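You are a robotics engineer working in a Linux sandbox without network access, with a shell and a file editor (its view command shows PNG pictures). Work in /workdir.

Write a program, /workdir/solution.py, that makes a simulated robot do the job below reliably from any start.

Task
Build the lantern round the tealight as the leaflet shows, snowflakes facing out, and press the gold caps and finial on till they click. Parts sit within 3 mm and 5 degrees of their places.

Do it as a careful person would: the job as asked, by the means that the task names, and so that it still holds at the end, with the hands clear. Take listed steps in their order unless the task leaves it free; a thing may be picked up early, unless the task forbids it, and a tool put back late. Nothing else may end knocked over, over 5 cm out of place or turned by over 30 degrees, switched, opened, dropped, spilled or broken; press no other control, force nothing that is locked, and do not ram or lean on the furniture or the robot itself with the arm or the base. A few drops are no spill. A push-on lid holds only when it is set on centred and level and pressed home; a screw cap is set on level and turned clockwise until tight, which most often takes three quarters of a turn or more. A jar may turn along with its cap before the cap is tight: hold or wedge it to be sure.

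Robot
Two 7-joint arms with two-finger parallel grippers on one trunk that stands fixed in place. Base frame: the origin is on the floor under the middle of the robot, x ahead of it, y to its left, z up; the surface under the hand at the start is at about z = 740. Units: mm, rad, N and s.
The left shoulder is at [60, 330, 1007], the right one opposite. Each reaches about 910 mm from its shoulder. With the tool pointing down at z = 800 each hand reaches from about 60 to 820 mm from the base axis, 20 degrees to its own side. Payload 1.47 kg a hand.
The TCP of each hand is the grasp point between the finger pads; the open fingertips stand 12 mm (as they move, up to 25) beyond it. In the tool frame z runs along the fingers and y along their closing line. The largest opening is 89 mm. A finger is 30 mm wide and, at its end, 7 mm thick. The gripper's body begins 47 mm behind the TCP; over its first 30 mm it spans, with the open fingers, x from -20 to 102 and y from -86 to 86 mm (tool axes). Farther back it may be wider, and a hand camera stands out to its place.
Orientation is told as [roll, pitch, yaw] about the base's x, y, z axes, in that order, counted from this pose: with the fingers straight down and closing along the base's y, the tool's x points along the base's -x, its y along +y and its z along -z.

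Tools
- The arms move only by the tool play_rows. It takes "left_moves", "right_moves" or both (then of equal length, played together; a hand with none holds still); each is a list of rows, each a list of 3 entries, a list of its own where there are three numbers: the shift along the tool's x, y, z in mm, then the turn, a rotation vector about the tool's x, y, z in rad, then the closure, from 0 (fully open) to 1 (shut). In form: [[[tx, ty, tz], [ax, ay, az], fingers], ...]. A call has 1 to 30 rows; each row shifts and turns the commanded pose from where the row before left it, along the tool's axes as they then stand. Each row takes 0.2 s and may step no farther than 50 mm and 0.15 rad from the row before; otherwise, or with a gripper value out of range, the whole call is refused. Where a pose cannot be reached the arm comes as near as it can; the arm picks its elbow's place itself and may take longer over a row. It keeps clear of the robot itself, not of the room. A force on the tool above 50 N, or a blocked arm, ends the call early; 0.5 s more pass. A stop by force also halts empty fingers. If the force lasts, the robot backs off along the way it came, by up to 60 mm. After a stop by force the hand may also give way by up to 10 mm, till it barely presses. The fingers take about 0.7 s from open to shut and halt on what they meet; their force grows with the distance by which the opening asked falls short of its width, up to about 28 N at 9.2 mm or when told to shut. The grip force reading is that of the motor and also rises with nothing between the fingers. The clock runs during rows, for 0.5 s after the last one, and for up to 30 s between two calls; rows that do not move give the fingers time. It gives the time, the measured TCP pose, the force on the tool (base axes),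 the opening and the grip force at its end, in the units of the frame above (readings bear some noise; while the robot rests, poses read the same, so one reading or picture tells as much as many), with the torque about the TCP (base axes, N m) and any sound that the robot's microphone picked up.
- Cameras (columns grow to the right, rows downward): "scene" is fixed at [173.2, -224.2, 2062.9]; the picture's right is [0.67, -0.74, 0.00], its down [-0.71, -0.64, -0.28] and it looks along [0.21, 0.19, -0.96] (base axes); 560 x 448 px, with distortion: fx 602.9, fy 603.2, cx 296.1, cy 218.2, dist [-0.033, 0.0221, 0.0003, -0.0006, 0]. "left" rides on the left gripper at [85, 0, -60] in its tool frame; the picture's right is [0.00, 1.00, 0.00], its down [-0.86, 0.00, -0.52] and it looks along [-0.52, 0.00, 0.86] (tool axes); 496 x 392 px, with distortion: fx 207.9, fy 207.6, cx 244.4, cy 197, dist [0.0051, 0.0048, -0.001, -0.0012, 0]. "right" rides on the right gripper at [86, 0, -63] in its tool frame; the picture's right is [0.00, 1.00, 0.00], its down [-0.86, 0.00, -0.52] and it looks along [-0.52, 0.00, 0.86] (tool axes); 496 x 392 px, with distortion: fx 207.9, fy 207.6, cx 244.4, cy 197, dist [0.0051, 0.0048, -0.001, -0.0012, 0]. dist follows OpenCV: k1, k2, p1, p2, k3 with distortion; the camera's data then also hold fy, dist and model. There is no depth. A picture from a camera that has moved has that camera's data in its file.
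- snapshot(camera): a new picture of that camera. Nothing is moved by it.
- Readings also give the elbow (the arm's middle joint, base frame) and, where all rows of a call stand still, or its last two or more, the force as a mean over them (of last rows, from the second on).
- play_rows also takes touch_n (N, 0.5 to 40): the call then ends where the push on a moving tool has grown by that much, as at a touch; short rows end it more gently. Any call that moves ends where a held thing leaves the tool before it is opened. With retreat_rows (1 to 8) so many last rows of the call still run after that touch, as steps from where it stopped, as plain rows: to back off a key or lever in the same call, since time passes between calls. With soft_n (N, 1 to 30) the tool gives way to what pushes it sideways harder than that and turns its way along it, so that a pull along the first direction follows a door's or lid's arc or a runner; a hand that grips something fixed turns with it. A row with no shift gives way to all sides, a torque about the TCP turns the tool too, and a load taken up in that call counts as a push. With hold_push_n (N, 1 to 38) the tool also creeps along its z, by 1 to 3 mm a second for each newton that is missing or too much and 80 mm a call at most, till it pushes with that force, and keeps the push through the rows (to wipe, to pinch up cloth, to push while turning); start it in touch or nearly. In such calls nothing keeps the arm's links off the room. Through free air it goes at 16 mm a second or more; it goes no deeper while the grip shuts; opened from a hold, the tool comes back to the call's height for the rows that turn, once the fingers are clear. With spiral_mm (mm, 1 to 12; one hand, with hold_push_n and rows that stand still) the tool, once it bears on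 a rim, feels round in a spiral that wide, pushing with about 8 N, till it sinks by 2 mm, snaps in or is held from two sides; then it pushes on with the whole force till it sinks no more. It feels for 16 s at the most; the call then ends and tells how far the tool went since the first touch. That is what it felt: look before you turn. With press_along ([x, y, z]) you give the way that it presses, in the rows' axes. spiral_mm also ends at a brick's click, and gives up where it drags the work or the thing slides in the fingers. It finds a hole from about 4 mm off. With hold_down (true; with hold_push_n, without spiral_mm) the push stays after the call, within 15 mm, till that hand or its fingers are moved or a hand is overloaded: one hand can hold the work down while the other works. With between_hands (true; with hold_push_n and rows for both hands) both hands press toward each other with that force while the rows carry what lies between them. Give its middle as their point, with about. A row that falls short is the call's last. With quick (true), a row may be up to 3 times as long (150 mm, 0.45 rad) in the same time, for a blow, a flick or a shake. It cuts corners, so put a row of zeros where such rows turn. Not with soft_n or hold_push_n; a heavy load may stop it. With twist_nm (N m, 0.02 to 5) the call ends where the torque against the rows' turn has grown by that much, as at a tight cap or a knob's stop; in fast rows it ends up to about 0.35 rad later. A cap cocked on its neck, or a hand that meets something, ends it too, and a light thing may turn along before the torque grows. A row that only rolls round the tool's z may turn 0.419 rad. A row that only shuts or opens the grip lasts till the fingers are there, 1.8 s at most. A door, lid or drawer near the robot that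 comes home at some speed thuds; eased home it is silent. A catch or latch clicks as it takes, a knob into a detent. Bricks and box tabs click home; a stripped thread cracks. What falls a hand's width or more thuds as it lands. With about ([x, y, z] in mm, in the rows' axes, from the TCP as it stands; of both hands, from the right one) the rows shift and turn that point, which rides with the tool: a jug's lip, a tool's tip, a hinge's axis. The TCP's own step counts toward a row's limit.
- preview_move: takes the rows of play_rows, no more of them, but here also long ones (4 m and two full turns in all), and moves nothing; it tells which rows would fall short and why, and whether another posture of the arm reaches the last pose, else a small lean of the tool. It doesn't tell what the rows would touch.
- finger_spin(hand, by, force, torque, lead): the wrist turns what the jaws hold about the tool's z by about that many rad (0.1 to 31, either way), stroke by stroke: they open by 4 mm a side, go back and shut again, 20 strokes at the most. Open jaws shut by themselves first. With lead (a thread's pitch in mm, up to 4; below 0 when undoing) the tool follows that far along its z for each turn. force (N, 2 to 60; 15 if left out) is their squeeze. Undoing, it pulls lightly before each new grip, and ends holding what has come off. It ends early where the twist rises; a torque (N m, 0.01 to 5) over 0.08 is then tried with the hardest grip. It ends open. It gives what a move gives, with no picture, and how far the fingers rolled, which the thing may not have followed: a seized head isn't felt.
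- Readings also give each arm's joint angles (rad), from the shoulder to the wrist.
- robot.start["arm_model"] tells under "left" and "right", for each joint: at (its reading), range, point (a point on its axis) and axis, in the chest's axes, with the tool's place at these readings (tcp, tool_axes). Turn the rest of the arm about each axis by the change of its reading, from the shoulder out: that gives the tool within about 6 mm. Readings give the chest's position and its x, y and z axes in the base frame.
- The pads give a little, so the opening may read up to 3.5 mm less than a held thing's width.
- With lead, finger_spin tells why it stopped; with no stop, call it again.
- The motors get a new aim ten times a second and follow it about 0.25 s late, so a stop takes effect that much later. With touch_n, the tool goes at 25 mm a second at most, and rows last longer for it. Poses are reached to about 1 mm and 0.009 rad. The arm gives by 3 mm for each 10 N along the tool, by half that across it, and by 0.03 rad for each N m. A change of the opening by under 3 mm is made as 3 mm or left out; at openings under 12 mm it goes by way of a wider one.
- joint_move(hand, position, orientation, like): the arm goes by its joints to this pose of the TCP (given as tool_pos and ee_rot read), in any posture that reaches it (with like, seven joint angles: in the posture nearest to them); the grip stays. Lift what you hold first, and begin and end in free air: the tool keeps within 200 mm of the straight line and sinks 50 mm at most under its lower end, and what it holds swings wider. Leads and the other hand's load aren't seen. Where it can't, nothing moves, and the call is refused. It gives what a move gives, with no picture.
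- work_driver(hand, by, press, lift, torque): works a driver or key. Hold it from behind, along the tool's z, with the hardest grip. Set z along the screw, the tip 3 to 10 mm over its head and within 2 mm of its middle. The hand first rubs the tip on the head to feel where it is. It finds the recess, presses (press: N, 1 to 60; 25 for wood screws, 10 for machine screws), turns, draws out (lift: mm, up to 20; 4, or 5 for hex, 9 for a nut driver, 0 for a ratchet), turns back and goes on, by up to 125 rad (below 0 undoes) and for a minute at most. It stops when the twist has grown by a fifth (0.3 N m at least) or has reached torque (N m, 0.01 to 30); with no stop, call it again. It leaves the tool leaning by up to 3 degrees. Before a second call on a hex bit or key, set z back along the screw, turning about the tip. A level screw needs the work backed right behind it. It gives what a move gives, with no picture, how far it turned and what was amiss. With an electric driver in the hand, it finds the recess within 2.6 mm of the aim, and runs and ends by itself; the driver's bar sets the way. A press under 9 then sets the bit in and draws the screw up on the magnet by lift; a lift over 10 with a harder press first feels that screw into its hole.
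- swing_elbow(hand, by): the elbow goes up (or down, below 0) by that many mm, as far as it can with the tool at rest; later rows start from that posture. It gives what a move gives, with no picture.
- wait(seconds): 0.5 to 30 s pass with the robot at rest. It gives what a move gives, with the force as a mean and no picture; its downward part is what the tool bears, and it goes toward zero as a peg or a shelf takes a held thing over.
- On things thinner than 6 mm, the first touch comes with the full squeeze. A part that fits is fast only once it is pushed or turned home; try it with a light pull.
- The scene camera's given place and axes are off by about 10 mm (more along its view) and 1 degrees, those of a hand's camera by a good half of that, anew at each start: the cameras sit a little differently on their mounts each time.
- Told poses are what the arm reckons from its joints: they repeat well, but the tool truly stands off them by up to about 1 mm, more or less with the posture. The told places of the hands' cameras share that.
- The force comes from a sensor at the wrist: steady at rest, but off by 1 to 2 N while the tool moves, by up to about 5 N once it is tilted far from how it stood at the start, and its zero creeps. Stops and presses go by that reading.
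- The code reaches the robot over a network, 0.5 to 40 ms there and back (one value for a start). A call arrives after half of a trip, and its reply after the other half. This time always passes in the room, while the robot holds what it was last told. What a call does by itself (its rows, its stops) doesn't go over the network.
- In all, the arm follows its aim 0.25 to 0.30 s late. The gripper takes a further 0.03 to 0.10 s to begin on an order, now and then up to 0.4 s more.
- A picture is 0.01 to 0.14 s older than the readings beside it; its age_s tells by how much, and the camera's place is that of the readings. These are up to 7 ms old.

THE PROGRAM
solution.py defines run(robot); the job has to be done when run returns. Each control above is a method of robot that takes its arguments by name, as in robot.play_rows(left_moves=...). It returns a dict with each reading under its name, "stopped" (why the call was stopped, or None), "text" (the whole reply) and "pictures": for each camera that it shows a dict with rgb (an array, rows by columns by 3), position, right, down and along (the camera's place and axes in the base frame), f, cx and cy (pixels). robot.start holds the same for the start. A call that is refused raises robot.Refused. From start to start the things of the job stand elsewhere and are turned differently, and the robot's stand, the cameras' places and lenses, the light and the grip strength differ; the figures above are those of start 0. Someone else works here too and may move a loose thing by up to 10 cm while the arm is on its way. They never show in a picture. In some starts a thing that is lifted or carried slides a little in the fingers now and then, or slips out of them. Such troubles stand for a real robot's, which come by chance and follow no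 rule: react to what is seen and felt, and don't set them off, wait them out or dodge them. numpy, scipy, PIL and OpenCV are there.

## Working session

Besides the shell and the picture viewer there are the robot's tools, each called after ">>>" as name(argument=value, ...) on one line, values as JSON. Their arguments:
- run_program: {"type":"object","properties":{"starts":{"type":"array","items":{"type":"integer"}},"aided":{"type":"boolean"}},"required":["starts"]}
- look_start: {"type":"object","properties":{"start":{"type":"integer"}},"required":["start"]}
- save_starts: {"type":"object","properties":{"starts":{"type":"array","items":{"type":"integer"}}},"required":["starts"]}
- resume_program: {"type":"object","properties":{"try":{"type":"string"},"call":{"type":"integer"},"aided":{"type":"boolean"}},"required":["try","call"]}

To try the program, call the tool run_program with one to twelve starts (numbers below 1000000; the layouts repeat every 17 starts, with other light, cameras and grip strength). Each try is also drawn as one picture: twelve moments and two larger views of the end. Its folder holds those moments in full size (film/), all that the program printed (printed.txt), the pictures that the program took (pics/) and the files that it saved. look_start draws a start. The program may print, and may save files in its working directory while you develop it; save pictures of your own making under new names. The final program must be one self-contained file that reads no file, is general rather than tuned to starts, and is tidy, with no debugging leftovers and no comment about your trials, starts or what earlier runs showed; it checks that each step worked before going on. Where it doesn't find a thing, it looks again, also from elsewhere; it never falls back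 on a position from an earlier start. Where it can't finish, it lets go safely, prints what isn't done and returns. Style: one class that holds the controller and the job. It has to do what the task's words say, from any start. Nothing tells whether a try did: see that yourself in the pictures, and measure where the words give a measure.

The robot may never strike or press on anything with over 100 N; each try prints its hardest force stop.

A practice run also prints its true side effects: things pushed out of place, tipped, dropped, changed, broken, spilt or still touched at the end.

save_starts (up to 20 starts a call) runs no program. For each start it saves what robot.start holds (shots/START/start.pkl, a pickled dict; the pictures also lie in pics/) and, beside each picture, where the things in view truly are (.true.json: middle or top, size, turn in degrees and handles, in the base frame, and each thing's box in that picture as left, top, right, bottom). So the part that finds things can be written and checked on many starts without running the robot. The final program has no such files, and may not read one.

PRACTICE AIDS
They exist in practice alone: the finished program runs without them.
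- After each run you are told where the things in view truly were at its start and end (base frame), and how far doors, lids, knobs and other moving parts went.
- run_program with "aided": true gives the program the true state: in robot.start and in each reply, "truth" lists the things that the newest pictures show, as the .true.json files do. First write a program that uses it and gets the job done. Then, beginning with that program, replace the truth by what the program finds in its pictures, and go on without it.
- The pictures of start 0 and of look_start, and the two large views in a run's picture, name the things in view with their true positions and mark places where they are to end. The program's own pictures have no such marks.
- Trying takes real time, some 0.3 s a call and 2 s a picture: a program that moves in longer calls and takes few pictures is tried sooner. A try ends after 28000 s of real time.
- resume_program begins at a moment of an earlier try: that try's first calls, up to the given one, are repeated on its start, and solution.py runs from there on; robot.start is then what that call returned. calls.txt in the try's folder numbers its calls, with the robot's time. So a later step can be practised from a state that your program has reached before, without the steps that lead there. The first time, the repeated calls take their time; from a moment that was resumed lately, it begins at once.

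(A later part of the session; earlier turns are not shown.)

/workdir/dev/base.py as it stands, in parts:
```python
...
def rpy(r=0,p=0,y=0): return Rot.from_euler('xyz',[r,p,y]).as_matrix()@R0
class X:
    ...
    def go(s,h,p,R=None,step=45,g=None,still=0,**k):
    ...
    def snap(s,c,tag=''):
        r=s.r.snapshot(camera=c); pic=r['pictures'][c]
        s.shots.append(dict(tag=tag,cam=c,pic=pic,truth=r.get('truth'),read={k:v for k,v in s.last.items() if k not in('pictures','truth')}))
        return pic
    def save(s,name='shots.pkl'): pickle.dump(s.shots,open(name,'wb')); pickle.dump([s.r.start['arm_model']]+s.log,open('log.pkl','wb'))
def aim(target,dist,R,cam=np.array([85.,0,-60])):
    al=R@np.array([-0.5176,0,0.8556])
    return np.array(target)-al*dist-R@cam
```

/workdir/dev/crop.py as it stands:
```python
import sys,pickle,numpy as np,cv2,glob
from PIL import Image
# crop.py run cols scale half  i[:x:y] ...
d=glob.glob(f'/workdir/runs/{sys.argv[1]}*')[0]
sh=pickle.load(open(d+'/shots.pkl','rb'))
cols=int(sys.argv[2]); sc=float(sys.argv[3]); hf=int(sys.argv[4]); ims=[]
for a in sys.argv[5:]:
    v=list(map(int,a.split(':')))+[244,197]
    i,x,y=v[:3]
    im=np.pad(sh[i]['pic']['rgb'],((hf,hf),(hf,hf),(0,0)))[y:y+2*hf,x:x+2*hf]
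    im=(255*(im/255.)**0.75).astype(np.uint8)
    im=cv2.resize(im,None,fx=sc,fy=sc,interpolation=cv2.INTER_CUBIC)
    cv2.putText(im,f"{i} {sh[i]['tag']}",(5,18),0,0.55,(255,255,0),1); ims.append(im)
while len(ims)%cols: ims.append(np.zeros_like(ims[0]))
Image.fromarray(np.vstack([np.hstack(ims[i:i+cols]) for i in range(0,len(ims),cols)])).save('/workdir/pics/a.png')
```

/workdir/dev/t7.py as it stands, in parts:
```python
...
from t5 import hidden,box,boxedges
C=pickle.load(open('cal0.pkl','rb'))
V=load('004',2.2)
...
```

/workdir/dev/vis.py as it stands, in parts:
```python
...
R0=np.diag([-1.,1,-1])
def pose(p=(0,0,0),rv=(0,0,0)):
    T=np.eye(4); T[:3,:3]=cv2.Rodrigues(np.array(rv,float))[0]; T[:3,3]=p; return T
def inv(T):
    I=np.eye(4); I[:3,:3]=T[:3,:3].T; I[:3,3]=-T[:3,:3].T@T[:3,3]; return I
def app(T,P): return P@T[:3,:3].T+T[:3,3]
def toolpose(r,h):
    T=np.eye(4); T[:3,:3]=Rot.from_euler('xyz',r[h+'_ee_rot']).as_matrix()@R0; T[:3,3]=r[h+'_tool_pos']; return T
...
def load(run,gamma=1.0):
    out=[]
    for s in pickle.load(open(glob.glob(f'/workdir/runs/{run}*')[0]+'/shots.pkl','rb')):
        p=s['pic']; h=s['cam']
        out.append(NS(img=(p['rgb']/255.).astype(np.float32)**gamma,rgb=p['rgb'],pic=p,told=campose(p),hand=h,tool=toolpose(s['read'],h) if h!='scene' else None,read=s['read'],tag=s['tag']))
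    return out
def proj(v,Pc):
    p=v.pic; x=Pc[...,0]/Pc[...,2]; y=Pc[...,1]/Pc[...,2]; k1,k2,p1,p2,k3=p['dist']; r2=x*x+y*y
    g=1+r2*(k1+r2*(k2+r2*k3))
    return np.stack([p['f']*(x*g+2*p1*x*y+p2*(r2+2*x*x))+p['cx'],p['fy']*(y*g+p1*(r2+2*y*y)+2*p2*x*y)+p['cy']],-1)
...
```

View /workdir/pics/a.png

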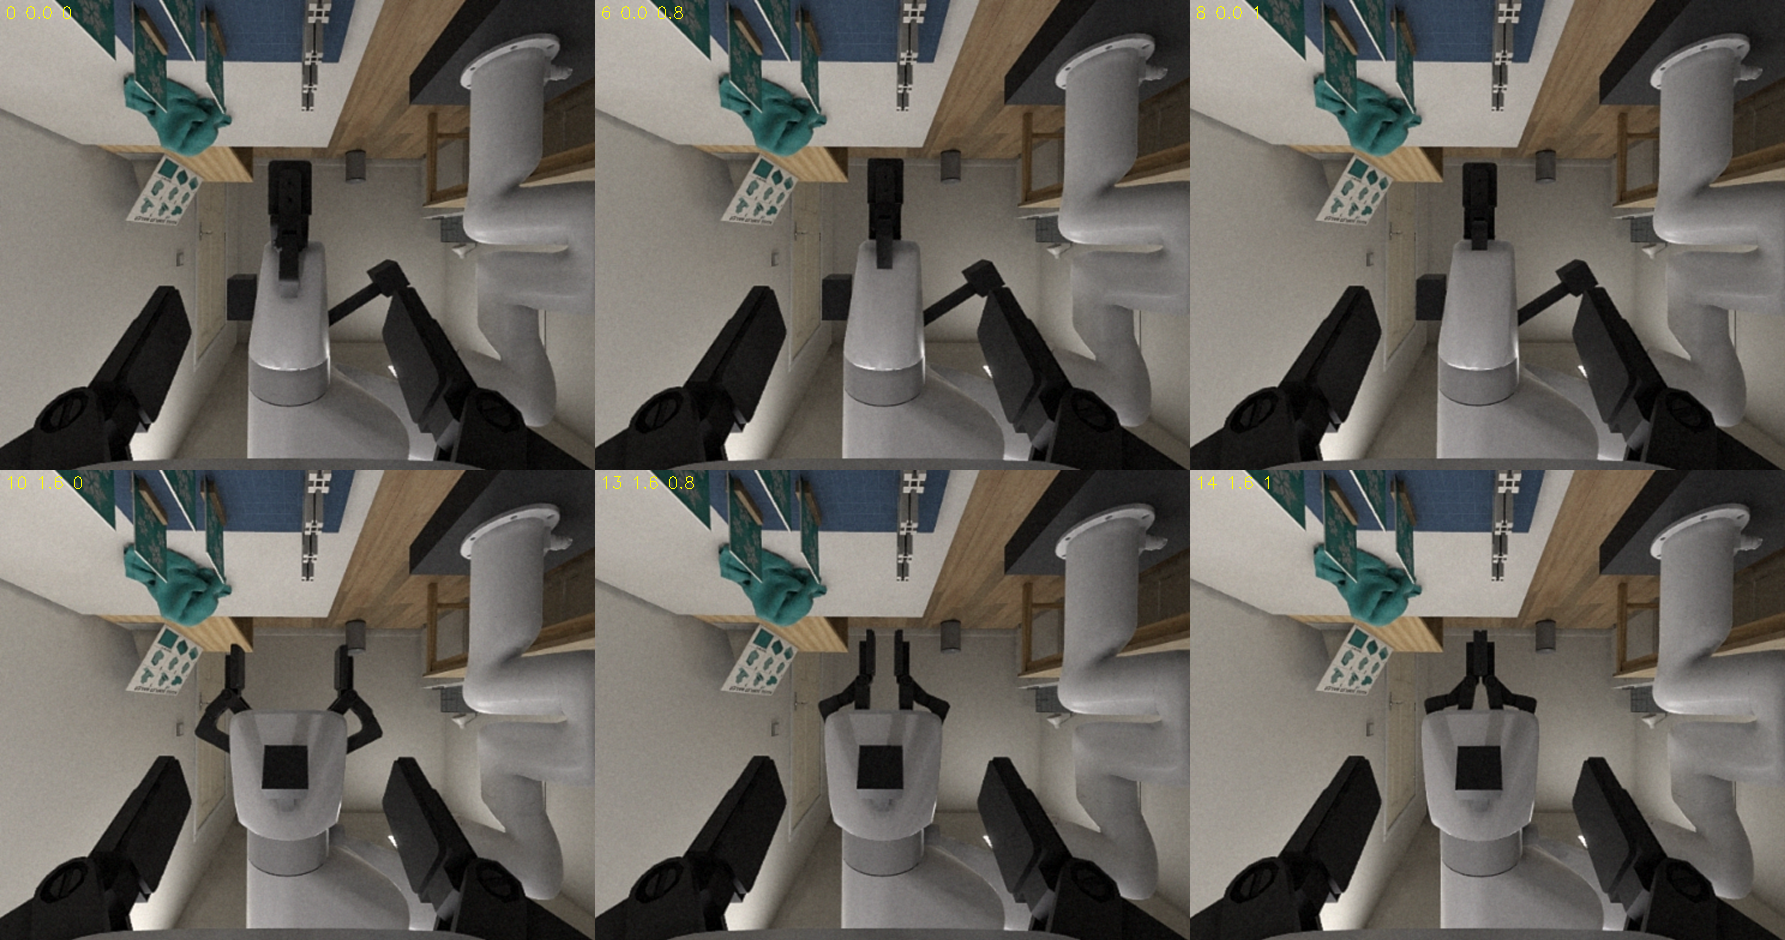

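```bash
cd /workdir/dev; cat > t8.py <<'E'
from vis import *
C=pickle.load(open('cal0.pkl','rb'))
V=load('005')
def rect(i,ax,u0,u1,z0=-260,z1=40,sc=2.6,off=0):
    v=V[i]; T=inv(v.tool@C['right'])@toolpose(v.read,'left')
    u,z=np.meshgrid(np.arange(u0,u1,1/sc),np.arange(z0,z1,1/sc)); P=np.zeros(u.shape+(3,)); P[...,ax]=u; P[...,2]=z; P[...,1-ax]=off
    uv=proj(v,app(T,P)).astype(np.float32); im=cv2.remap((255*v.img**0.6).astype(np.uint8),uv[...,0],uv[...,1],cv2.INTER_CUBIC)
    ov=im.copy()
    for a in range(-200,200,20):
        cv2.line(ov,(int((a-u0)*sc),0),(int((a-u0)*sc),2000),(255,0,0) if a else (0,255,0),1); cv2.putText(im,str(a),(int((a-u0)*sc),12),0,.35,(0,0,255));cv2.putText(ov,str(a),(int((a-u0)*sc),12),0,.35,(0,0,255))
    for a in range(-300,100,20):
        cv2.line(ov,(0,int((a-z0)*sc)),(2000,int((a-z0)*sc)),(255,0,0) if a else (0,255,0),1); cv2.putText(im,str(a),(0,int((a-z0)*sc)),0,.35,(0,0,255));cv2.putText(ov,str(a),(0,int((a-z0)*sc)),0,.35,(0,0,255))
    return cv2.addWeighted(im,.65,ov,.35,0)
a=np.hstack([rect(8,0,-110,120,-200),rect(10,1,-100,100,-200),rect(12,1,-100,100,-200)])
b=np.hstack([rect(6,0,-110,120,-200),rect(13,1,-100,100,-200),rect(14,1,-100,100,-200)])
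Image.fromarray(np.vstack([a,b])).save('../pics/a.png')
E
python3 t8.py
```

```text
(no output)
```

View /workdir/pics/a.png

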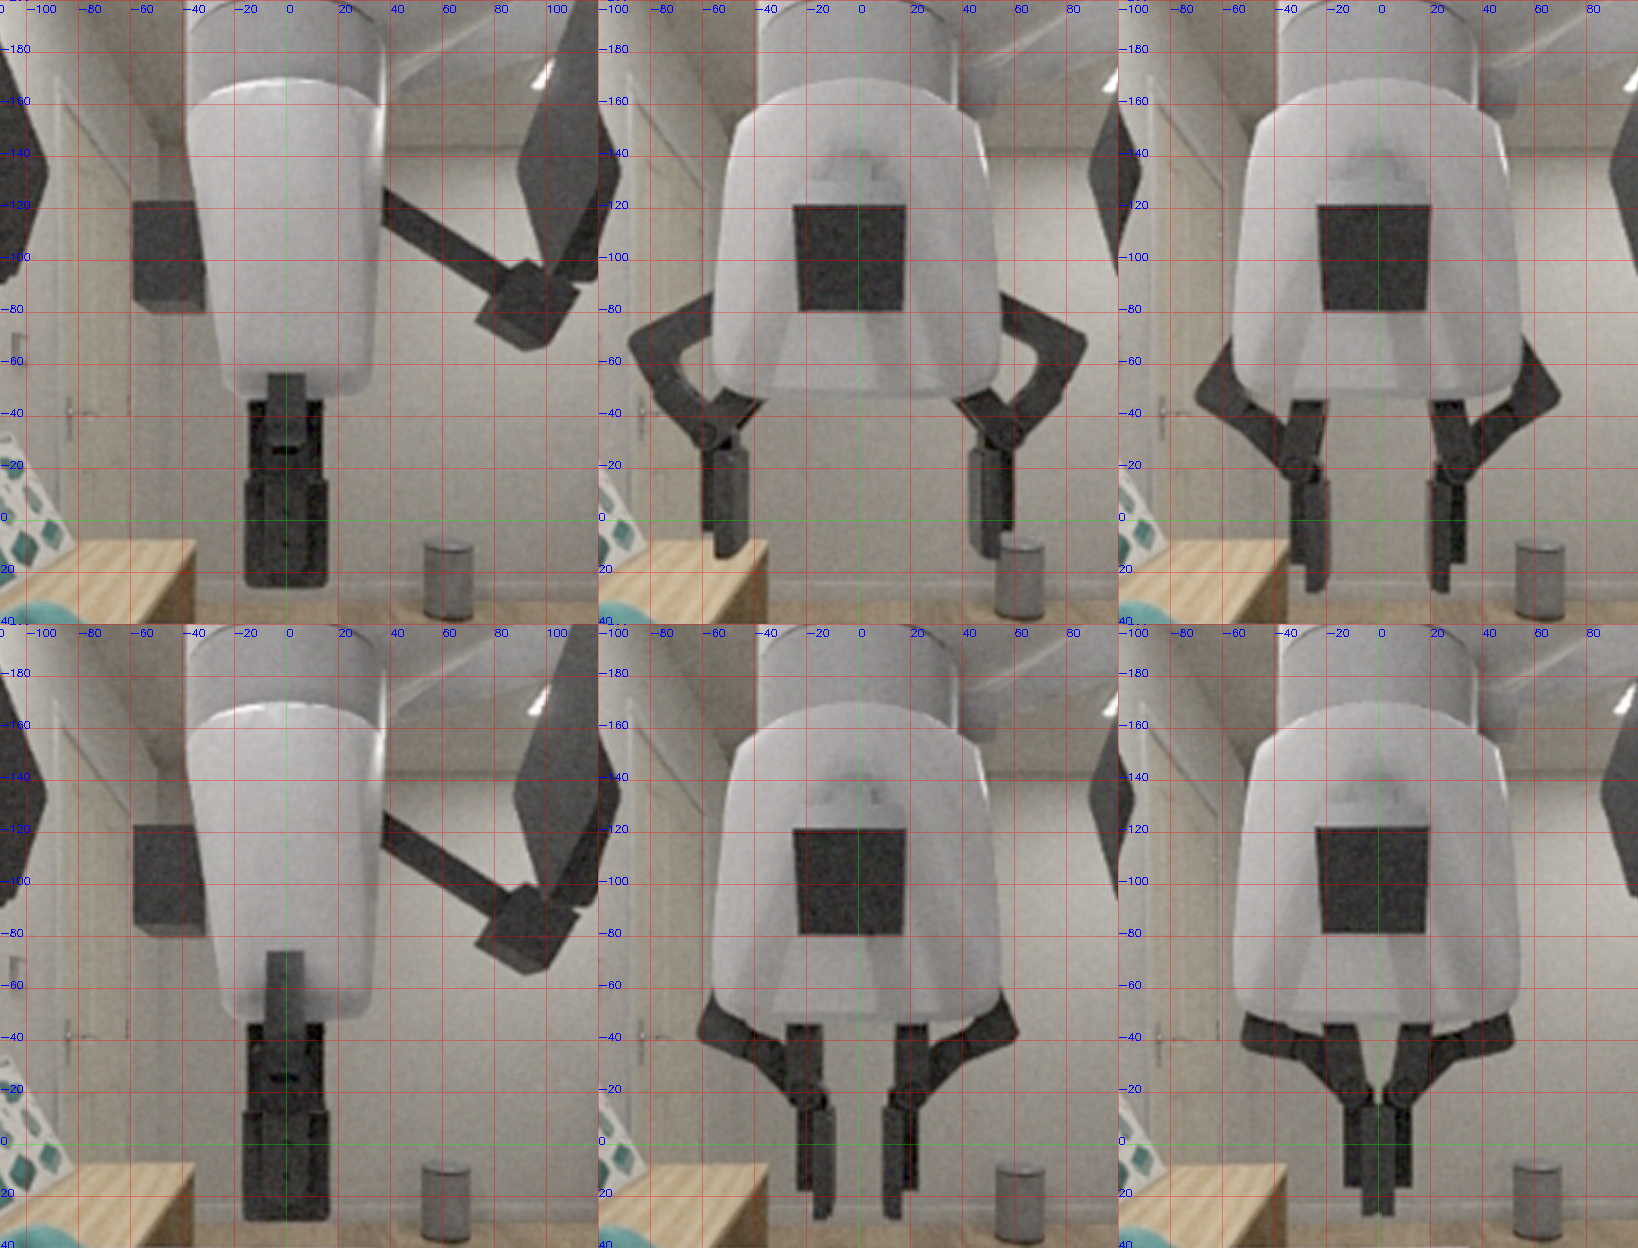

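```bash
cd /workdir/dev; cat > kin.py <<'E'
from vis import *
class Arm:
    def __init__(s,m,chest):
        s.q0=np.array(m['at']); s.lo,s.hi=np.array(m['range']).T; s.pt=np.array(m['point'])+chest; s.ax=np.array(m['axis']); s.ax/=np.linalg.norm(s.ax,axis=1)[:,None]
        s.T0=np.eye(4); s.T0[:3,:3]=Rot.from_matrix(np.array(m['tool_axes']).T).as_matrix(); s.T0[:3,3]=np.array(m['tcp'])+chest
    def fk(s,q):
        T=np.eye(4); P=[];A=[]
        for i in range(7):
            P.append(app(T,s.pt[i]));A.append(T[:3,:3]@s.ax[i])
            E=pose(rv=s.ax[i]*(q[i]-s.q0[i])); E[:3,3]=s.pt[i]-E[:3,:3]@s.pt[i]; T=T@E
        return T@s.T0,np.array(P),np.array(A)
E
cat > t9.py <<'E'
from kin import *
L=pickle.load(open('/workdir/runs/004_start0/log.pkl','rb')); m=L[0]
A={h:Arm(m[h],np.array([0,0,1007.])) for h in m}
prev=None
for r in L[1:]:
    for h in A:
        q=np.array(r[h+'_joint angles'])
        if prev is not None and abs(q-prev[h+'_joint angles']).max()>0.05:
            T,P,Ax=A[h].fk(q); D=inv(toolpose(r,h))@T
            S,E,W=P[0],P[3],P[4]; u=(W-S)/np.linalg.norm(W-S); e=(E-S)-u*((E-S)@u); up=np.array([0,0,1.])-u*u[2]
            sw=np.arctan2(np.cross(up,e)@u,up@e)
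            print(h[0],np.round(r[h+'_tool_pos']),np.round(r[h+'_ee_rot'],1),np.round(q,2),'swivel %.2f'%sw,'fkerr',np.round(D[:3,3],1))
    prev=r
E
python3 t9.py
```

```text
r [505.   0. 933.] [0. 0. 0.] [ 1.4   0.46 -0.91  1.73  0.4   1.15 -2.77] swivel -0.38 fkerr [-0.1 -0.4  0.1]
r [547.  -0. 940.] [0.  0.2 0. ] [ 1.01  0.75 -0.77  1.19  0.58  1.62 -2.86] swivel -0.53 fkerr [-0.5 -0.3 -0.2]
r [469.  -1. 893.] [-0.  -0.3  0. ] [ 1.93  0.35 -1.22  2.21  0.16  0.56 -2.49] swivel -0.33 fkerr [-0.6 -0.1 -0.1]
r [524.  32. 924.] [-0.   0.  -0.8] [ 1.41  0.66 -1.    1.56  0.58  1.24 -2.04] swivel -0.58 fkerr [ 0.3  0.2 -0.3]
r [555.  44. 924.] [ 0.  -0.  -1.6] [ 1.34  0.82 -1.06  1.38  0.71  1.35 -1.3 ] swivel -0.73 fkerr [ 0.3 -0.5  0.2]
r [585.  33. 924.] [-0.   0.  -2.3] [ 1.25  0.92 -1.12  1.25  0.82  1.43 -0.63] swivel -0.85 fkerr [ 0.3 -0.6  0.4]
r [599.   2. 923.] [ 0.   0.  -3.1] [ 1.25  0.97 -1.23  1.28  0.9   1.46  0.07] swivel -0.94 fkerr [-0.6  0.1  0.3]
r [538.  -1. 939.] [ 0.   0.4 -3.1] [ 1.9   0.93 -1.53  1.94  0.97  0.92  0.01] swivel -0.99 fkerr [ 0.2 -0.2 -0.3]
r [554.   1. 940.] [0.  0.3 2.4] [ 1.64  1.12 -1.54  1.55  0.88  1.37  0.89] swivel -1.22 fkerr [0. 0. 0.]
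r [ 450. -100.  999.] [-0.   0.  -3.1] [ 2.03  0.71 -1.84  1.99  0.69  1.42 -0.05] swivel -0.83 fkerr [0.1 0.3 0.2]
r [468. -47. 887.] [ 0.   0.5 -3.1] [ 2.23  1.   -1.57  2.34  1.16  0.69 -0.04] swivel -1.03 fkerr [ 0.  -0.6 -0.3]
r [560. -44. 887.] [ 0.   0.5 -3.1] [ 1.86  0.99 -1.43  2.08  1.16  0.69 -0.13] swivel -0.99 fkerr [ 0.3 -0.2 -0.5]
r [ 450. -101. 1000.] [-0.   0.  -1.6] [ 2.15  0.46 -1.83  2.01  0.48  1.29 -1.42] swivel -0.54 fkerr [ 0.3 -0.4  0.6]
r [ 450.  -99. 1000.] [ 0.  0. -0.] [ 2.44  0.2  -1.98  2.03  0.2   1.2  -2.76] swivel -0.22 fkerr [-0.5 -0.4  0.3]
r [522. -46. 916.] [-0.  -0.5 -0. ] [ 1.9   0.3  -1.31  2.27 -0.02  0.38 -2.46] swivel -0.30 fkerr [-0.3  0.3  0. ]
r [ 450. -180. 1000.] [ 0. -0.  0.] [ 2.54  0.32 -2.27  2.15  0.26  1.21 -3.  ] swivel -0.30 fkerr [0.2 0.3 0.2]
r [ 627. -181.  842.] [-0.   0.3  0. ] [ 2.85 -1.   -2.22  1.21 -0.61  1.54 -2.58] swivel 0.74 fkerr [0.2 0.6 0.4]
r [ 561. -180.  834.] [-0.  -0.5  0. ] [ 2.52 -0.35 -2.26  2.3  -1.33  0.36 -1.76] swivel 0.27 fkerr [ 0.6 -0.5  0.2]
r [ 588. -311.  832.] [ 0.  -0.5  0. ] [ 2.22 -0.38 -2.29  2.31 -1.25  0.21 -2.13] swivel 0.29 fkerr [-0.1  0.1 -0.2]
r [ 639. -309.  825.] [ 0.   0.4 -0. ] [ 2.74 -1.06 -2.31  1.06 -0.6   1.67 -2.81] swivel 0.71 fkerr [-0.4 -0.2 -0.4]
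r [ 436. -310.  814.] [ 0.  -0.4 -0. ] [ 1.1  -0.23 -1.28  2.77 -1.27  0.14 -2.12] swivel 0.22 fkerr [-0.4  0.1  0.1]
r [ 461. -310.  796.] [-0.   0.5  0. ] [ 2.26 -0.74 -2.09  1.96 -0.54  1.37 -2.66] swivel 0.63 fkerr [ 0.1 -0.4 -0.5]
r [ 400. -101.  901.] [ 0. -0. -0.] [ 1.87 -0.35 -1.23  2.35 -0.41  0.95 -2.22] swivel 0.36 fkerr [ 0.1  0.6 -0.2]
r [379.  -2. 825.] [ 0.  -0.4  0. ] [ 2.02  0.22 -1.15  2.5  -0.34  0.32 -1.93] swivel -0.20 fkerr [-0.4  0.1  0.1]
r [ 328. -399. 1081.] [ 0. -0. -0.] [ 1.24 -1.24 -0.68  2.22 -0.7   1.96 -2.47] swivel 1.51 fkerr [ 0.1 -0.1  0.3]
l [505.  -0. 932.] [0. 0. 0.] [ 0.98  0.33 -0.4   1.74  0.14  1.09 -2.6 ] swivel 0.13 fkerr [-0.1  0.3  0.6]
l [547.   0. 940.] [-0.   0.2 -0. ] [ 0.78  0.66 -0.38  1.21  0.34  1.55 -2.74] swivel 0.24 fkerr [-0.1 -0.  -0. ]
l [468.  -1. 893.] [ 0.  -0.3 -0. ] [ 1.24  0.14 -0.51  2.2  -0.3   0.58 -2.17] swivel 0.07 fkerr [-0.3  0.3 -0. ]
l [524. -31. 924.] [-0.  -0.   0.8] [ 1.08  0.48 -0.51  1.59  0.25  1.13 -1.83] swivel 0.24 fkerr [ 0.4 -0.4 -0.7]
l [556. -44. 924.] [-0.   0.   1.6] [ 1.09  0.63 -0.62  1.4   0.37  1.22 -1.14] swivel 0.37 fkerr [0.5 0.7 0.4]
l [584. -33. 924.] [ 0.  -0.   2.3] [ 1.08  0.75 -0.74  1.27  0.5   1.31 -0.49] swivel 0.50 fkerr [-0.2  0.8  0.3]
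l [599.  -2. 924.] [0.  0.  3.1] [ 1.11  0.78 -0.88  1.31  0.59  1.32  0.2 ] swivel 0.60 fkerr [-0.2  0.7  0.4]
l [537.   0. 939.] [-0.   0.4  3.1] [ 1.8   0.51 -1.25  2.    0.4   0.66  0.35] swivel 0.50 fkerr [-0.3 -0.2  0.4]
l [554.  -1. 940.] [-0.   0.3 -2.4] [ 1.58  0.82 -1.25  1.59  0.52  1.18  1.07] swivel 0.81 fkerr [-0.4 -0.3  0.4]
l [450. 100. 999.] [0.  0.  3.1] [ 2.31  0.29 -1.9   2.03  0.29  1.22  0.26] swivel 0.32 fkerr [ 0.1 -0.4 -0. ]
l [364. 171. 865.] [-0.   0.5  3.1] [ 2.93  0.73 -2.03  2.94  0.9   0.34  0.06] swivel 0.66 fkerr [-0.1 -0.3 -0.1]
l [363. 225. 864.] [0.  0.5 3.1] [ 2.87  0.84 -2.08  3.01  1.13  0.42 -0.25] swivel 0.73 fkerr [ 0.2  1.  -0.2]
l [499. 139. 880.] [0.  0.5 3.1] [ 2.1   0.62 -1.55  2.48  0.99  0.37 -0.2 ] swivel 0.63 fkerr [-0.2  0.7 -0.1]
l [558. 200. 931.] [-0.  -0.   3.1] [ 1.4   0.58 -1.36  1.89  0.61  1.19 -0.18] swivel 0.61 fkerr [ 0.4 -0.3 -0.4]
l [ 449.  201. 1000.] [-0.   0.   1.6] [ 2.34  0.43 -2.17  2.17  0.38  1.25 -1.56] swivel 0.44 fkerr [ 0.  -0.4  0. ]
l [451. 199. 999.] [ 0.  0. -0.] [ 2.62  0.3  -2.37  2.16  0.22  1.21 -3.01] swivel 0.25 fkerr [ 0.3 -0.3  0.3]
l [498. 200. 906.] [ 0.  -0.2  0. ] [ 2.56  0.13 -2.26  2.38  0.06  0.66 -2.88] swivel 0.11 fkerr [ 0.1 -0.1  0.2]
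```

```bash
cd /workdir; (cat dev/base.py; sed -n '/^def pose/,/^def campose/p' dev/vis.py | head -n -1; tail -n +2 dev/kin.py) > solution.py; cat >> solution.py <<'E'
np.set_printoptions(precision=3,suppress=True,linewidth=200)
def run(robot):
    x=X(robot); A=Arm(robot.start['arm_model']['right'],np.array(robot.start['chest position']))
    x.go('left',[330,400,1082])
    def jm(q):
        T=A.fk(np.array(q))[0]; t=x.last['time']; q0=np.array(x.last['right_joint angles'])
        try: x.last=robot.joint_move(hand='right',position=T[:3,3].tolist(),orientation=Rot.from_matrix(T[:3,:3]@R0).as_euler('xyz').tolist(),like=list(q))
        except robot.Refused as e: print('refused',e); return
        print('jm dq',q-q0,'dt %.1f'%(x.last['time']-t),'qerr',np.array(x.last['right_joint angles'])-q,'pos',np.round(T[:3,3]),(inv(T)@toolpose(x.last,'right'))[:3,3],x.last['stopped'])
    jm(np.array([.4,0,0,1.8,0,1.3,-2.0]))
    jm(np.array([.4,0,0,1.8,0,1.3,2.0]))
    jm(np.array([.4,0,0,1.8,0,1.3,1.9]))
    jm(np.array([-.4,0,0,1.8,0,1.3,1.9]))
    jm(np.array([1.4,0,-1,1.8,0,1.3,0]))
    jm(np.array([.4,0.9,0,0.65,0,1.3,0]))
    jm(np.array([.4,1.0,0,0.5,0,1.3,0]))
    jm(np.array([.4,1.05,0,0.42,0,1.3,0]))
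    print('pull in'); x.go('right',np.array(x.last['right_tool_pos'])+[-10,0,10]); print(x.last['right_joint angles'],x.last['right_tool_pos'])
    jm(np.array([.5,.3,0,1.5,0,1.3,0]))
    T0=toolpose(x.last,'right')
    def step(d,a=(0,0,0),n=1,still=0):
        x.last=robot.play_rows(right_moves=[[list(d),list(a),0]]*n+[[[0,0,0],[0,0,0],0]]*still)
        D=inv(T0)@toolpose(x.last,'right'); print(d,a,n,'->',np.round(D[:3,3],1),Rot.from_matrix(D[:3,:3]).as_rotvec()*1e3,x.last['right_joint angles'])
    for i in range(2): step((0,0,0))
    for i in range(8): step((0.2,0,0))
    for i in range(8): step((-0.2,0,0))
    for i in range(6): step((0,0,0),(0.002,0,0))
    step((0,0,0),(-.012,0,0))
    for i in range(6): step((0,0,3))
    x.save()
E
```

```text
(no output)
```

>>> run_program(starts=[0])

```text
start 0: the program ran to its end; ended at 49 s after 42 calls; force stops 0; side effects: none; picture: runs/006_start0/film.png
truly, at the start (base frame, mm): battery tealight middle [392.0, -3.0, 765.0], turned -79.0 degrees; grooved post middle [405.0, 280.0, 798.0], turned -90.0 degrees; snowflake panel middle [539.0, 255.0, 798.0], turned -90.0 degrees; grooved post middle [405.0, 225.0, 798.0], turned -90.0 degrees; snowflake panel middle [539.0, 140.0, 798.0], turned -90.0 degrees; grooved post middle [405.0, 170.0, 798.0], turned -90.0 degrees; snowflake panel middle [629.0, 255.0, 798.0], turned -90.0 degrees; grooved post middle [405.0, 115.0, 798.0], turned -90.0 degrees; snowflake panel middle [629.0, 140.0, 798.0], turned -90.0 degrees; crown frame middle [605.0, -180.0, 759.0], turned -90.0 degrees; lantern roof middle [605.0, -310.0, 774.0], turned -90.0 degrees; corner cap middle [409.0, -353.0, 756.0], turned 128.0 degrees; corner cap middle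 [698.0, -123.0, 748.0], turned -25.0 degrees; corner cap middle [341.0, -117.0, 748.0], turned -80.0 degrees; corner cap middle [395.0, -305.0, 756.0], turned -90.0 degrees; pointed finial middle [451.0, -303.0, 758.0], turned 38.0 degrees
truly, at the end (base frame, mm): battery tealight middle [392.0, -3.0, 765.0], turned -79.0 degrees; grooved post middle [405.0, 280.0, 798.0], turned -90.0 degrees; snowflake panel middle [539.0, 255.0, 798.0], turned -90.0 degrees; grooved post middle [405.0, 225.0, 798.0], turned -90.0 degrees; snowflake panel middle [539.0, 140.0, 798.0], turned -90.0 degrees; grooved post middle [405.0, 170.0, 798.0], turned -90.0 degrees; snowflake panel middle [629.0, 255.0, 798.0], turned -90.0 degrees; grooved post middle [405.0, 115.0, 798.0], turned -90.0 degrees; snowflake panel middle [629.0, 140.0, 798.0], turned -90.0 degrees; crown frame middle [605.0, -180.0, 759.0], turned -90.0 degrees; lantern roof middle [605.0, -310.0, 774.0], turned -90.0 degrees; corner cap middle [698.0, -123.0, 748.0], turned -25.0 degrees; corner cap middle [341.0, -117.0, 748.0], turned -80.0 degrees; corner cap middle [395.0, -305.0, 756.0], turned -90.0 degrees; pointed finial middle [451.0, -303.0, 758.0], turned 38.0 degrees; lantern base middle [560.0, -20.0, 814.0], turned -90.0 degrees
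 0.033, 1.494, -0.012, 1.299, 0.005]
(-0.2, 0, 0) (0, 0, 0) 1 -> [ 0.8  0.8 -0.2] [-0.088 -0.004  1.998] [0.473, 0.305, 0.033, 1.494, -0.012, 1.299, 0.005]
(-0.2, 0, 0) (0, 0, 0) 1 -> [ 0.8  0.8 -0.2] [-0.088 -0.004  1.998] [0.473, 0.305, 0.033, 1.494, -0.012, 1.299, 0.005]
(-0.2, 0, 0) (0, 0, 0) 1 -> [ 0.8  0.8 -0.2] [-0.088 -0.004  1.998] [0.473, 0.305, 0.033, 1.494, -0.012, 1.299, 0.005]
(-0.2, 0, 0) (0, 0, 0) 1 -> [ 0.8  0.8 -0.2] [-0.088 -0.004  1.998] [0.473, 0.305, 0.033, 1.494, -0.012, 1.299, 0.005]
(-0.2, 0, 0) (0, 0, 0) 1 -> [ 0.8  0.8 -0.2] [-0.088 -0.004  1.998] [0.473, 0.305, 0.033, 1.494, -0.012, 1.299, 0.005]
(-0.2, 0, 0) (0, 0, 0) 1 -> [-0.3  1.1 -0.1] [-0.088 -0.004  1.998] [0.473, 0.3, 0.033, 1.499, -0.012, 1.297, 0.003]
(-0.2, 0, 0) (0, 0, 0) 1 -> [-0.2  1.   0.1] [-0.088 -0.004  1.998] [0.473, 0.302, 0.033, 1.499, -0.012, 1.299, 0.003]
(-0.2, 0, 0) (0, 0, 0) 1 -> [-0.2  1.  -0. ] [-0.088 -0.004  1.998] [0.473, 0.302, 0.033, 1.499, -0.012, 1.299, 0.003]
(0, 0, 0) (0.002, 0, 0) 1 -> [-0.2  1.  -0. ] [-0.088 -0.004  1.998] [0.473, 0.302, 0.033, 1.499, -0.012, 1.299, 0.003]
(0, 0, 0) (0.002, 0, 0) 1 -> [-0.2  0.8  0.1] [ 6.914 -1.997  2.001] [0.469, 0.304, 0.033, 1.496, -0.003, 1.3, 0.0]
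(0, 0, 0) (0.002, 0, 0) 1 -> [-0.3  0.7 -0.1] [ 6.914 -1.997  2.001] [0.469, 0.302, 0.033, 1.496, -0.003, 1.3, 0.0]
(0, 0, 0) (0.002, 0, 0) 1 -> [-0.3  0.7 -0. ] [ 6.914 -1.997  2.001] [0.469, 0.304, 0.033, 1.496, -0.003, 1.3, 0.0]
(0, 0, 0) (0.002, 0, 0) 1 -> [-0.3  0.7 -0. ] [ 6.914 -1.997  2.001] [0.469, 0.304, 0.033, 1.496, -0.003, 1.3, 0.0]
(0, 0, 0) (0.002, 0, 0) 1 -> [-0.3  0.7 -0. ] [ 6.914 -1.997  2.001] [0.469, 0.304, 0.033, 1.496, -0.003, 1.3, 0.0]
(0, 0, 0) (-0.012, 0, 0) 1 -> [-0.4  0.3 -0.1] [ 0.913 -1.003  1.997] [0.473, 0.3, 0.033, 1.499, -0.012, 1.299, 0.005]
(0, 0, 3) (0, 0, 0) 1 -> [-0.2  0.6  2.9] [ 0.913 -1.003  1.997] [0.473, 0.302, 0.033, 1.508, -0.012, 1.29, 0.005]
(0, 0, 3) (0, 0, 0) 1 -> [-0.5  0.6  6.5] [ 0.913 -1.003  1.997] [0.473, 0.302, 0.033, 1.517, -0.014, 1.281, 0.005]
(0, 0, 3) (0, 0, 0) 1 -> [-0.7  0.6  8.6] [ 0.913 -1.003  1.997] [0.473, 0.302, 0.033, 1.522, -0.014, 1.274, 0.005]
(0, 0, 3) (0, 0, 0) 1 -> [-0.7  0.3 11.7] [ 0.913 -1.003  1.997] [0.473, 0.302, 0.033, 1.531, -0.014, 1.265, 0.005]
(0, 0, 3) (0, 0, 0) 1 -> [-0.6  0.3 15. ] [ 0.913 -1.003  1.997] [0.473, 0.304, 0.035, 1.539, -0.014, 1.255, 0.005]
(0, 0, 3) (0, 0, 0) 1 -> [-0.8  0.3 17.3] [ 0.913 -1.003  1.997] [0.473, 0.304, 0.035, 1.545, -0.014, 1.25, 0.005]
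```

```bash
cd /workdir; cat runs/006*/printed.txt
```

```text
jm dq [-1.035  0.449  0.895 -0.397  0.363  0.043  0.435] dt 1.9 qerr [ 0.026  0.002 -0.028 -0.001  0.003  0.    -0.004] pos [ 511. -139. 1054.] [-0.43   0.126  0.245] None
jm dq [-0.026 -0.002  0.028  0.001 -0.003  0.     4.004] dt 5.2 qerr [-0.009  0.     0.009 -0.001 -0.003  0.     0.004] pos [ 511. -139. 1054.] [ 0.157 -0.078  0.135] None
jm dq [ 0.009  0.    -0.009  0.001  0.003  0.    -0.104] dt 0.9 qerr [-0.011  0.     0.009 -0.001  0.002  0.     0.002] pos [ 511. -139. 1054.] [0.159 0.031 0.031] None
jm dq [-0.789  0.    -0.009  0.001 -0.002  0.    -0.002] dt 2.4 qerr [ 0.37   0.    -0.37   0.001  0.    -0.003  0.001] pos [ 511. -521. 1054.] [-1.003 -0.209 -0.144] None
jm dq [ 1.43   0.    -0.63  -0.001  0.     0.003 -1.901] dt 3.7 qerr [-1.051  0.002  1.051 -0.001 -0.002 -0.001  0.   ] pos [ 511. -139. 1054.] [0.483 1.071 0.561] None
jm dq [ 0.051  0.898 -0.051 -1.149  0.002  0.001  0.   ] dt 2.9 qerr [-0.018  0.008  0.047 -0.015 -0.038  0.011  0.009] pos [ 748.  -39. 1018.] [ 0.069  0.081 -0.732] None
jm dq [ 0.018  0.092 -0.047 -0.135  0.038 -0.011 -0.009] dt 0.9 qerr [-0.014 -0.01   0.047  0.017 -0.037 -0.005  0.007] pos [ 765.  -32. 1016.] [-0.582 -0.03  -0.861] None
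jm dq [ 0.014  0.06  -0.047 -0.097  0.037  0.005 -0.007] dt 0.9 qerr [-0.009 -0.001  0.042  0.001 -0.04   0.002  0.007] pos [ 773.  -29. 1017.] [-0.539  0.061 -0.575] None
pull in
[0.408, 0.911, -0.009, 0.642, 0.005, 1.22, 0.002] [762.8, -28.6, 1025.2]
jm dq [ 0.092 -0.611  0.009  0.858 -0.005  0.08  -0.002] dt 2.5 qerr [-0.025  0.002  0.033 -0.001 -0.012 -0.001  0.005] pos [ 564.  -55. 1026.] [ 0.913 -0.583  0.367] None
(0, 0, 0) (0, 0, 0) 1 -> [-0.1  1.1 -0. ] [-0.088 -0.004  1.998] [0.473, 0.302, 0.033, 1.499, -0.012, 1.299, 0.003]
(0, 0, 0) (0, 0, 0) 1 -> [-0.1  1.1 -0.1] [-0.088 -0.004  1.998] [0.473, 0.302, 0.033, 1.499, -0.012, 1.299, 0.003]
(0.2, 0, 0) (0, 0, 0) 1 -> [-0.1  1.1 -0.1] [-0.088 -0.004  1.998] [0.473, 0.302, 0.033, 1.499, -0.012, 1.299, 0.003]
(0.2, 0, 0) (0, 0, 0) 1 -> [-0.1  1.1 -0.1] [-0.088 -0.004  1.998] [0.473, 0.302, 0.033, 1.499, -0.012, 1.299, 0.003]
(0.2, 0, 0) (0, 0, 0) 1 -> [-0.1  1.1 -0.1] [-0.088 -0.004  1.998] [0.473, 0.302, 0.033, 1.499, -0.012, 1.299, 0.003]
(0.2, 0, 0) (0, 0, 0) 1 -> [0.8 0.8 0. ] [-0.088 -0.004  1.998] [0.473, 0.305, 0.033, 1.494, -0.012, 1.3, 0.005]
(0.2, 0, 0) (0, 0, 0) 1 -> [ 0.8  0.8 -0.2] [-0.088 -0.004  1.998] [0.473, 0.305, 0.033, 1.494, -0.012, 1.299, 0.005]
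(0.2, 0, 0) (0, 0, 0) 1 -> [ 0.8  0.8 -0.2] [-0.088 -0.004  1.998] [0.473, 0.305, 0.033, 1.494, -0.012, 1.299, 0.005]
(0.2, 0, 0) (0, 0, 0) 1 -> [ 0.8  0.8 -0.2] [-0.088 -0.004  1.998] [0.473, 0.305, 0.033, 1.494, -0.012, 1.299, 0.005]
(0.2, 0, 0) (0, 0, 0) 1 -> [ 0.8  0.8 -0.2] [-0.088 -0.004  1.998] [0.473, 0.305, 0.033, 1.494, -0.012, 1.299, 0.005]
(-0.2, 0, 0) (0, 0, 0) 1 -> [ 0.8  0.8 -0.2] [-0.088 -0.004  1.998] [0.473, 0.305, 0.033, 1.494, -0.012, 1.299, 0.005]
(-0.2, 0, 0) (0, 0, 0) 1 -> [ 0.8  0.8 -0.2] [-0.088 -0.004  1.998] [0.473, 0.305, 0.033, 1.494, -0.012, 1.299, 0.005]
(-0.2, 0, 0) (0, 0, 0) 1 -> [ 0.8  0.8 -0.2] [-0.088 -0.004  1.998] [0.473, 0.305, 0.033, 1.494, -0.012, 1.299, 0.005]
(-0.2, 0, 0) (0, 0, 0) 1 -> [ 0.8  0.8 -0.2] [-0.088 -0.004  1.998] [0.473, 0.305, 0.033, 1.494, -0.012, 1.299, 0.005]
(-0.2, 0, 0) (0, 0, 0) 1 -> [ 0.8  0.8 -0.2] [-0.088 -0.004  1.998] [0.473, 0.305, 0.033, 1.494, -0.012, 1.299, 0.005]
(-0.2, 0, 0) (0, 0, 0) 1 -> [-0.3  1.1 -0.1] [-0.088 -0.004  1.998] [0.473, 0.3, 0.033, 1.499, -0.012, 1.297, 0.003]
(-0.2, 0, 0) (0, 0, 0) 1 -> [-0.2  1.   0.1] [-0.088 -0.004  1.998] [0.473, 0.302, 0.033, 1.499, -0.012, 1.299, 0.003]
(-0.2, 0, 0) (0, 0, 0) 1 -> [-0.2  1.  -0. ] [-0.088 -0.004  1.998] [0.473, 0.302, 0.033, 1.499, -0.012, 1.299, 0.003]
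(0, 0, 0) (0.002, 0, 0) 1 -> [-0.2  1.  -0. ] [-0.088 -0.004  1.998] [0.473, 0.302, 0.033, 1.499, -0.012, 1.299, 0.003]
(0, 0, 0) (0.002, 0, 0) 1 -> [-0.2  0.8  0.1] [ 6.914 -1.997  2.001] [0.469, 0.304, 0.033, 1.496, -0.003, 1.3, 0.0]
(0, 0, 0) (0.002, 0, 0) 1 -> [-0.3  0.7 -0.1] [ 6.914 -1.997  2.001] [0.469, 0.302, 0.033, 1.496, -0.003, 1.3, 0.0]
(0, 0, 0) (0.002, 0, 0) 1 -> [-0.3  0.7 -0. ] [ 6.914 -1.997  2.001] [0.469, 0.304, 0.033, 1.496, -0.003, 1.3, 0.0]
(0, 0, 0) (0.002, 0, 0) 1 -> [-0.3  0.7 -0. ] [ 6.914 -1.997  2.001] [0.469, 0.304, 0.033, 1.496, -0.003, 1.3, 0.0]
(0, 0, 0) (0.002, 0, 0) 1 -> [-0.3  0.7 -0. ] [ 6.914 -1.997  2.001] [0.469, 0.304, 0.033, 1.496, -0.003, 1.3, 0.0]
(0, 0, 0) (-0.012, 0, 0) 1 -> [-0.4  0.3 -0.1] [ 0.913 -1.003  1.997] [0.473, 0.3, 0.033, 1.499, -0.012, 1.299, 0.005]
(0, 0, 3) (0, 0, 0) 1 -> [-0.2  0.6  2.9] [ 0.913 -1.003  1.997] [0.473, 0.302, 0.033, 1.508, -0.012, 1.29, 0.005]
(0, 0, 3) (0, 0, 0) 1 -> [-0.5  0.6  6.5] [ 0.913 -1.003  1.997] [0.473, 0.302, 0.033, 1.517, -0.014, 1.281, 0.005]
(0, 0, 3) (0, 0, 0) 1 -> [-0.7  0.6  8.6] [ 0.913 -1.003  1.997] [0.473, 0.302, 0.033, 1.522, -0.014, 1.274, 0.005]
(0, 0, 3) (0, 0, 0) 1 -> [-0.7  0.3 11.7] [ 0.913 -1.003  1.997] [0.473, 0.302, 0.033, 1.531, -0.014, 1.265, 0.005]
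(0, 0, 3) (0, 0, 0) 1 -> [-0.6  0.3 15. ] [ 0.913 -1.003  1.997] [0.473, 0.304, 0.035, 1.539, -0.014, 1.255, 0.005]
(0, 0, 3) (0, 0, 0) 1 -> [-0.8  0.3 17.3] [ 0.913 -1.003  1.997] [0.473, 0.304, 0.035, 1.545, -0.014, 1.25, 0.005]
```

```bash
cd /workdir; cat dev/base.py > solution.py; cat >> solution.py <<'E'
def run(robot):
    x=X(robot)
    def Z(a): return Rot.from_rotvec([0,0,a]).as_matrix()
    def jm(h,p,R):
        x.last=robot.joint_move(hand=h,position=list(map(float,p)),orientation=Rot.from_matrix(R@R0).as_euler('xyz').tolist()); x.go(h,p,R,still=2)
    # left camera looks along -y, level
    Rl=Z(-np.pi/2)@rpy(0,-1.02,0); S=np.array([430,-60,1000.])
    jm('left',aim(S,150,Rl),Rl)
    def show(c,tip,w,tag,depth):
        g=1-(w+14)/88.8
        x.go('right',[c[0],c[1],950],rpy(),g=g)
        x.go('right',[c[0],c[1],tip+25+15]); x.go('right',[c[0],c[1],tip+25],step=2,touch_n=6)
        x.go('right',[c[0],c[1],tip+25],g=1,still=5); print(tag,'w',x.last['right_grip_width'],x.last['right_grasp_force'],x.last['right_wrist_force'])
        x.snap('right',tag)
        x.go('right',[c[0],c[1],950]); x.go('right',[430,-200,1000],rpy(0,0,-1.0)); 
        for t in (1.35,0.5):
            R=Z(np.pi/2)@rpy(0,t,np.pi*0)@Z(np.pi) if False else Z(np.pi/2)@Rot.from_rotvec([0,-t,0]).as_matrix()@rpy(0,0,np.pi)
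            x.go('right',S-R[:,2]*depth-[0,70,0],R); x.go('right',S-R[:,2]*depth,R,still=2,touch_n=8); x.snap('left',tag)
        x.go('right',[430,-200,1000],rpy(0,0,-1.0)); x.go('right',[c[0],c[1],950],rpy())
        x.go('right',[c[0],c[1],tip+25+15]); x.go('right',[c[0],c[1],tip+25],step=1,touch_n=4); x.go('right',x.pose('right')[0],g=g,still=4); x.go('right',[c[0],c[1],950])
    show([395,-305],751,16,'cap',28)
    show([605,-310],781,21,'roof',58)
    show([392,-3],753,38,'tea',28)
    x.save()
E
```

```text
(no output)
```

>>> run_program(starts=[0])

```text
start 0: the program ran to its end; ended at 158 s after 66 calls; force stops 0; side effects: none; picture: runs/007_start0/film.png
truly, at the start (base frame, mm): battery tealight middle [392.0, -3.0, 765.0], turned -79.0 degrees; grooved post middle [405.0, 280.0, 798.0], turned -90.0 degrees; snowflake panel middle [539.0, 255.0, 798.0], turned -90.0 degrees; grooved post middle [405.0, 225.0, 798.0], turned -90.0 degrees; snowflake panel middle [539.0, 140.0, 798.0], turned -90.0 degrees; grooved post middle [405.0, 170.0, 798.0], turned -90.0 degrees; snowflake panel middle [629.0, 255.0, 798.0], turned -90.0 degrees; grooved post middle [405.0, 115.0, 798.0], turned -90.0 degrees; snowflake panel middle [629.0, 140.0, 798.0], turned -90.0 degrees; crown frame middle [605.0, -180.0, 759.0], turned -90.0 degrees; lantern roof middle [605.0, -310.0, 774.0], turned -90.0 degrees; corner cap middle [409.0, -353.0, 756.0], turned 128.0 degrees; corner cap middle [698.0, -123.0, 748.0], turned -25.0 degrees; corner cap middle [341.0, -117.0, 748.0], turned -80.0 degrees; corner cap middle [395.0, -305.0, 756.0], turned -90.0 degrees; pointed finial middle [451.0, -303.0, 758.0], turned 38.0 degrees
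truly, at the end (base frame, mm): battery tealight middle [392.0, -3.0, 765.0], turned -79.0 degrees; grooved post middle [405.0, 280.0, 798.0], turned -90.0 degrees; snowflake panel middle [539.0, 255.0, 798.0], turned -90.0 degrees; grooved post middle [405.0, 225.0, 798.0], turned -90.0 degrees; snowflake panel middle [539.0, 140.0, 798.0], turned -90.0 degrees; grooved post middle [405.0, 170.0, 798.0], turned -90.0 degrees; snowflake panel middle [629.0, 255.0, 798.0], turned -90.0 degrees; grooved post middle [405.0, 115.0, 798.0], turned -90.0 degrees; snowflake panel middle [629.0, 140.0, 798.0], turned -90.0 degrees; crown frame middle [605.0, -180.0, 759.0], turned -90.0 degrees; lantern roof middle [605.0, -310.0, 774.0], turned -90.0 degrees; corner cap middle [409.0, -353.0, 756.0], turned 128.0 degrees; corner cap middle [698.0, -123.0, 748.0], turned -25.0 degrees; corner cap middle [341.0, -117.0, 748.0], turned -80.0 degrees; corner cap middle [395.0, -305.0, 756.0], turned -90.0 degrees; pointed finial middle [452.0, -305.0, 758.0], turned -49.0 degrees
cap w 15.9 28.1 [1.8, -0.3, 2.7]
roof w 21.8 27.9 [-0.1, 0.2, -0.1]
right t 81.0 to [392  -3 950] err [12.1 -9.4  0. ] [ 0.045  0.042 -0.011] F [21.9, -16.7, -2.2] w 52.5
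right t 81.7 to [392  -3 793] err [ 12.8  -2.7 138.5] [ 0.032 -0.008  0.004] F [15.1, -16.5, 19.6] w 52.5
right t 99.0 to [392  -3 778] err [ 12.5  -2.5 153.1] [ 0.003 -0.003 -0.   ] F [14.8, -16.3, 19.8] w 52.5
right t 99.8 to [392  -3 778] err [ 12.4  -2.7 153. ] [0.004 0.001 0.002] F [15.0, -15.2, 19.7] w 0.0
tea w 0.0 21.6 [15.0, -15.2, 19.7]
right t 100.6 to [392  -3 950] err [ 4.9 -4.9 -8.5] [ 0.003  0.029 -0.007] F [30.0, -18.8, 5.6] w 0.0
right t 102.8 to [ 430 -200 1000] err [-20.4  15.2  12.8] [-0.087 -0.059  0.014] F [0.0, 0.1, -0.1] w 0.0
right t 120.1 to [392  -3 950] err [13.  -8.2  1.6] [ 0.051  0.045 -0.011] F [18.3, -17.5, 3.2] w 0.0
right t 120.9 to [392  -3 793] err [ 12.6  -2.6 138.9] [ 0.028 -0.019  0.   ] F [13.3, -15.0, 20.7] w 0.0
right t 155.3 to [392  -3 778] err [ 12.7  -2.7 154. ] [ 0.001 -0.    -0.   ] F [13.7, -15.3, 20.8] w 0.0
right t 158.0 to [392  -3 950] err [ 6.  -4.9 -7.5] [ 0.006  0.028 -0.007] F [28.5, -19.2, 7.7] w 52.2
```

```bash
cd /workdir; python3 dev/crop.py 007 3 3.6 72 0:244:260 1 2 3:244:240 4 5 6:244:250 7 8
```

```text
(no output)
```

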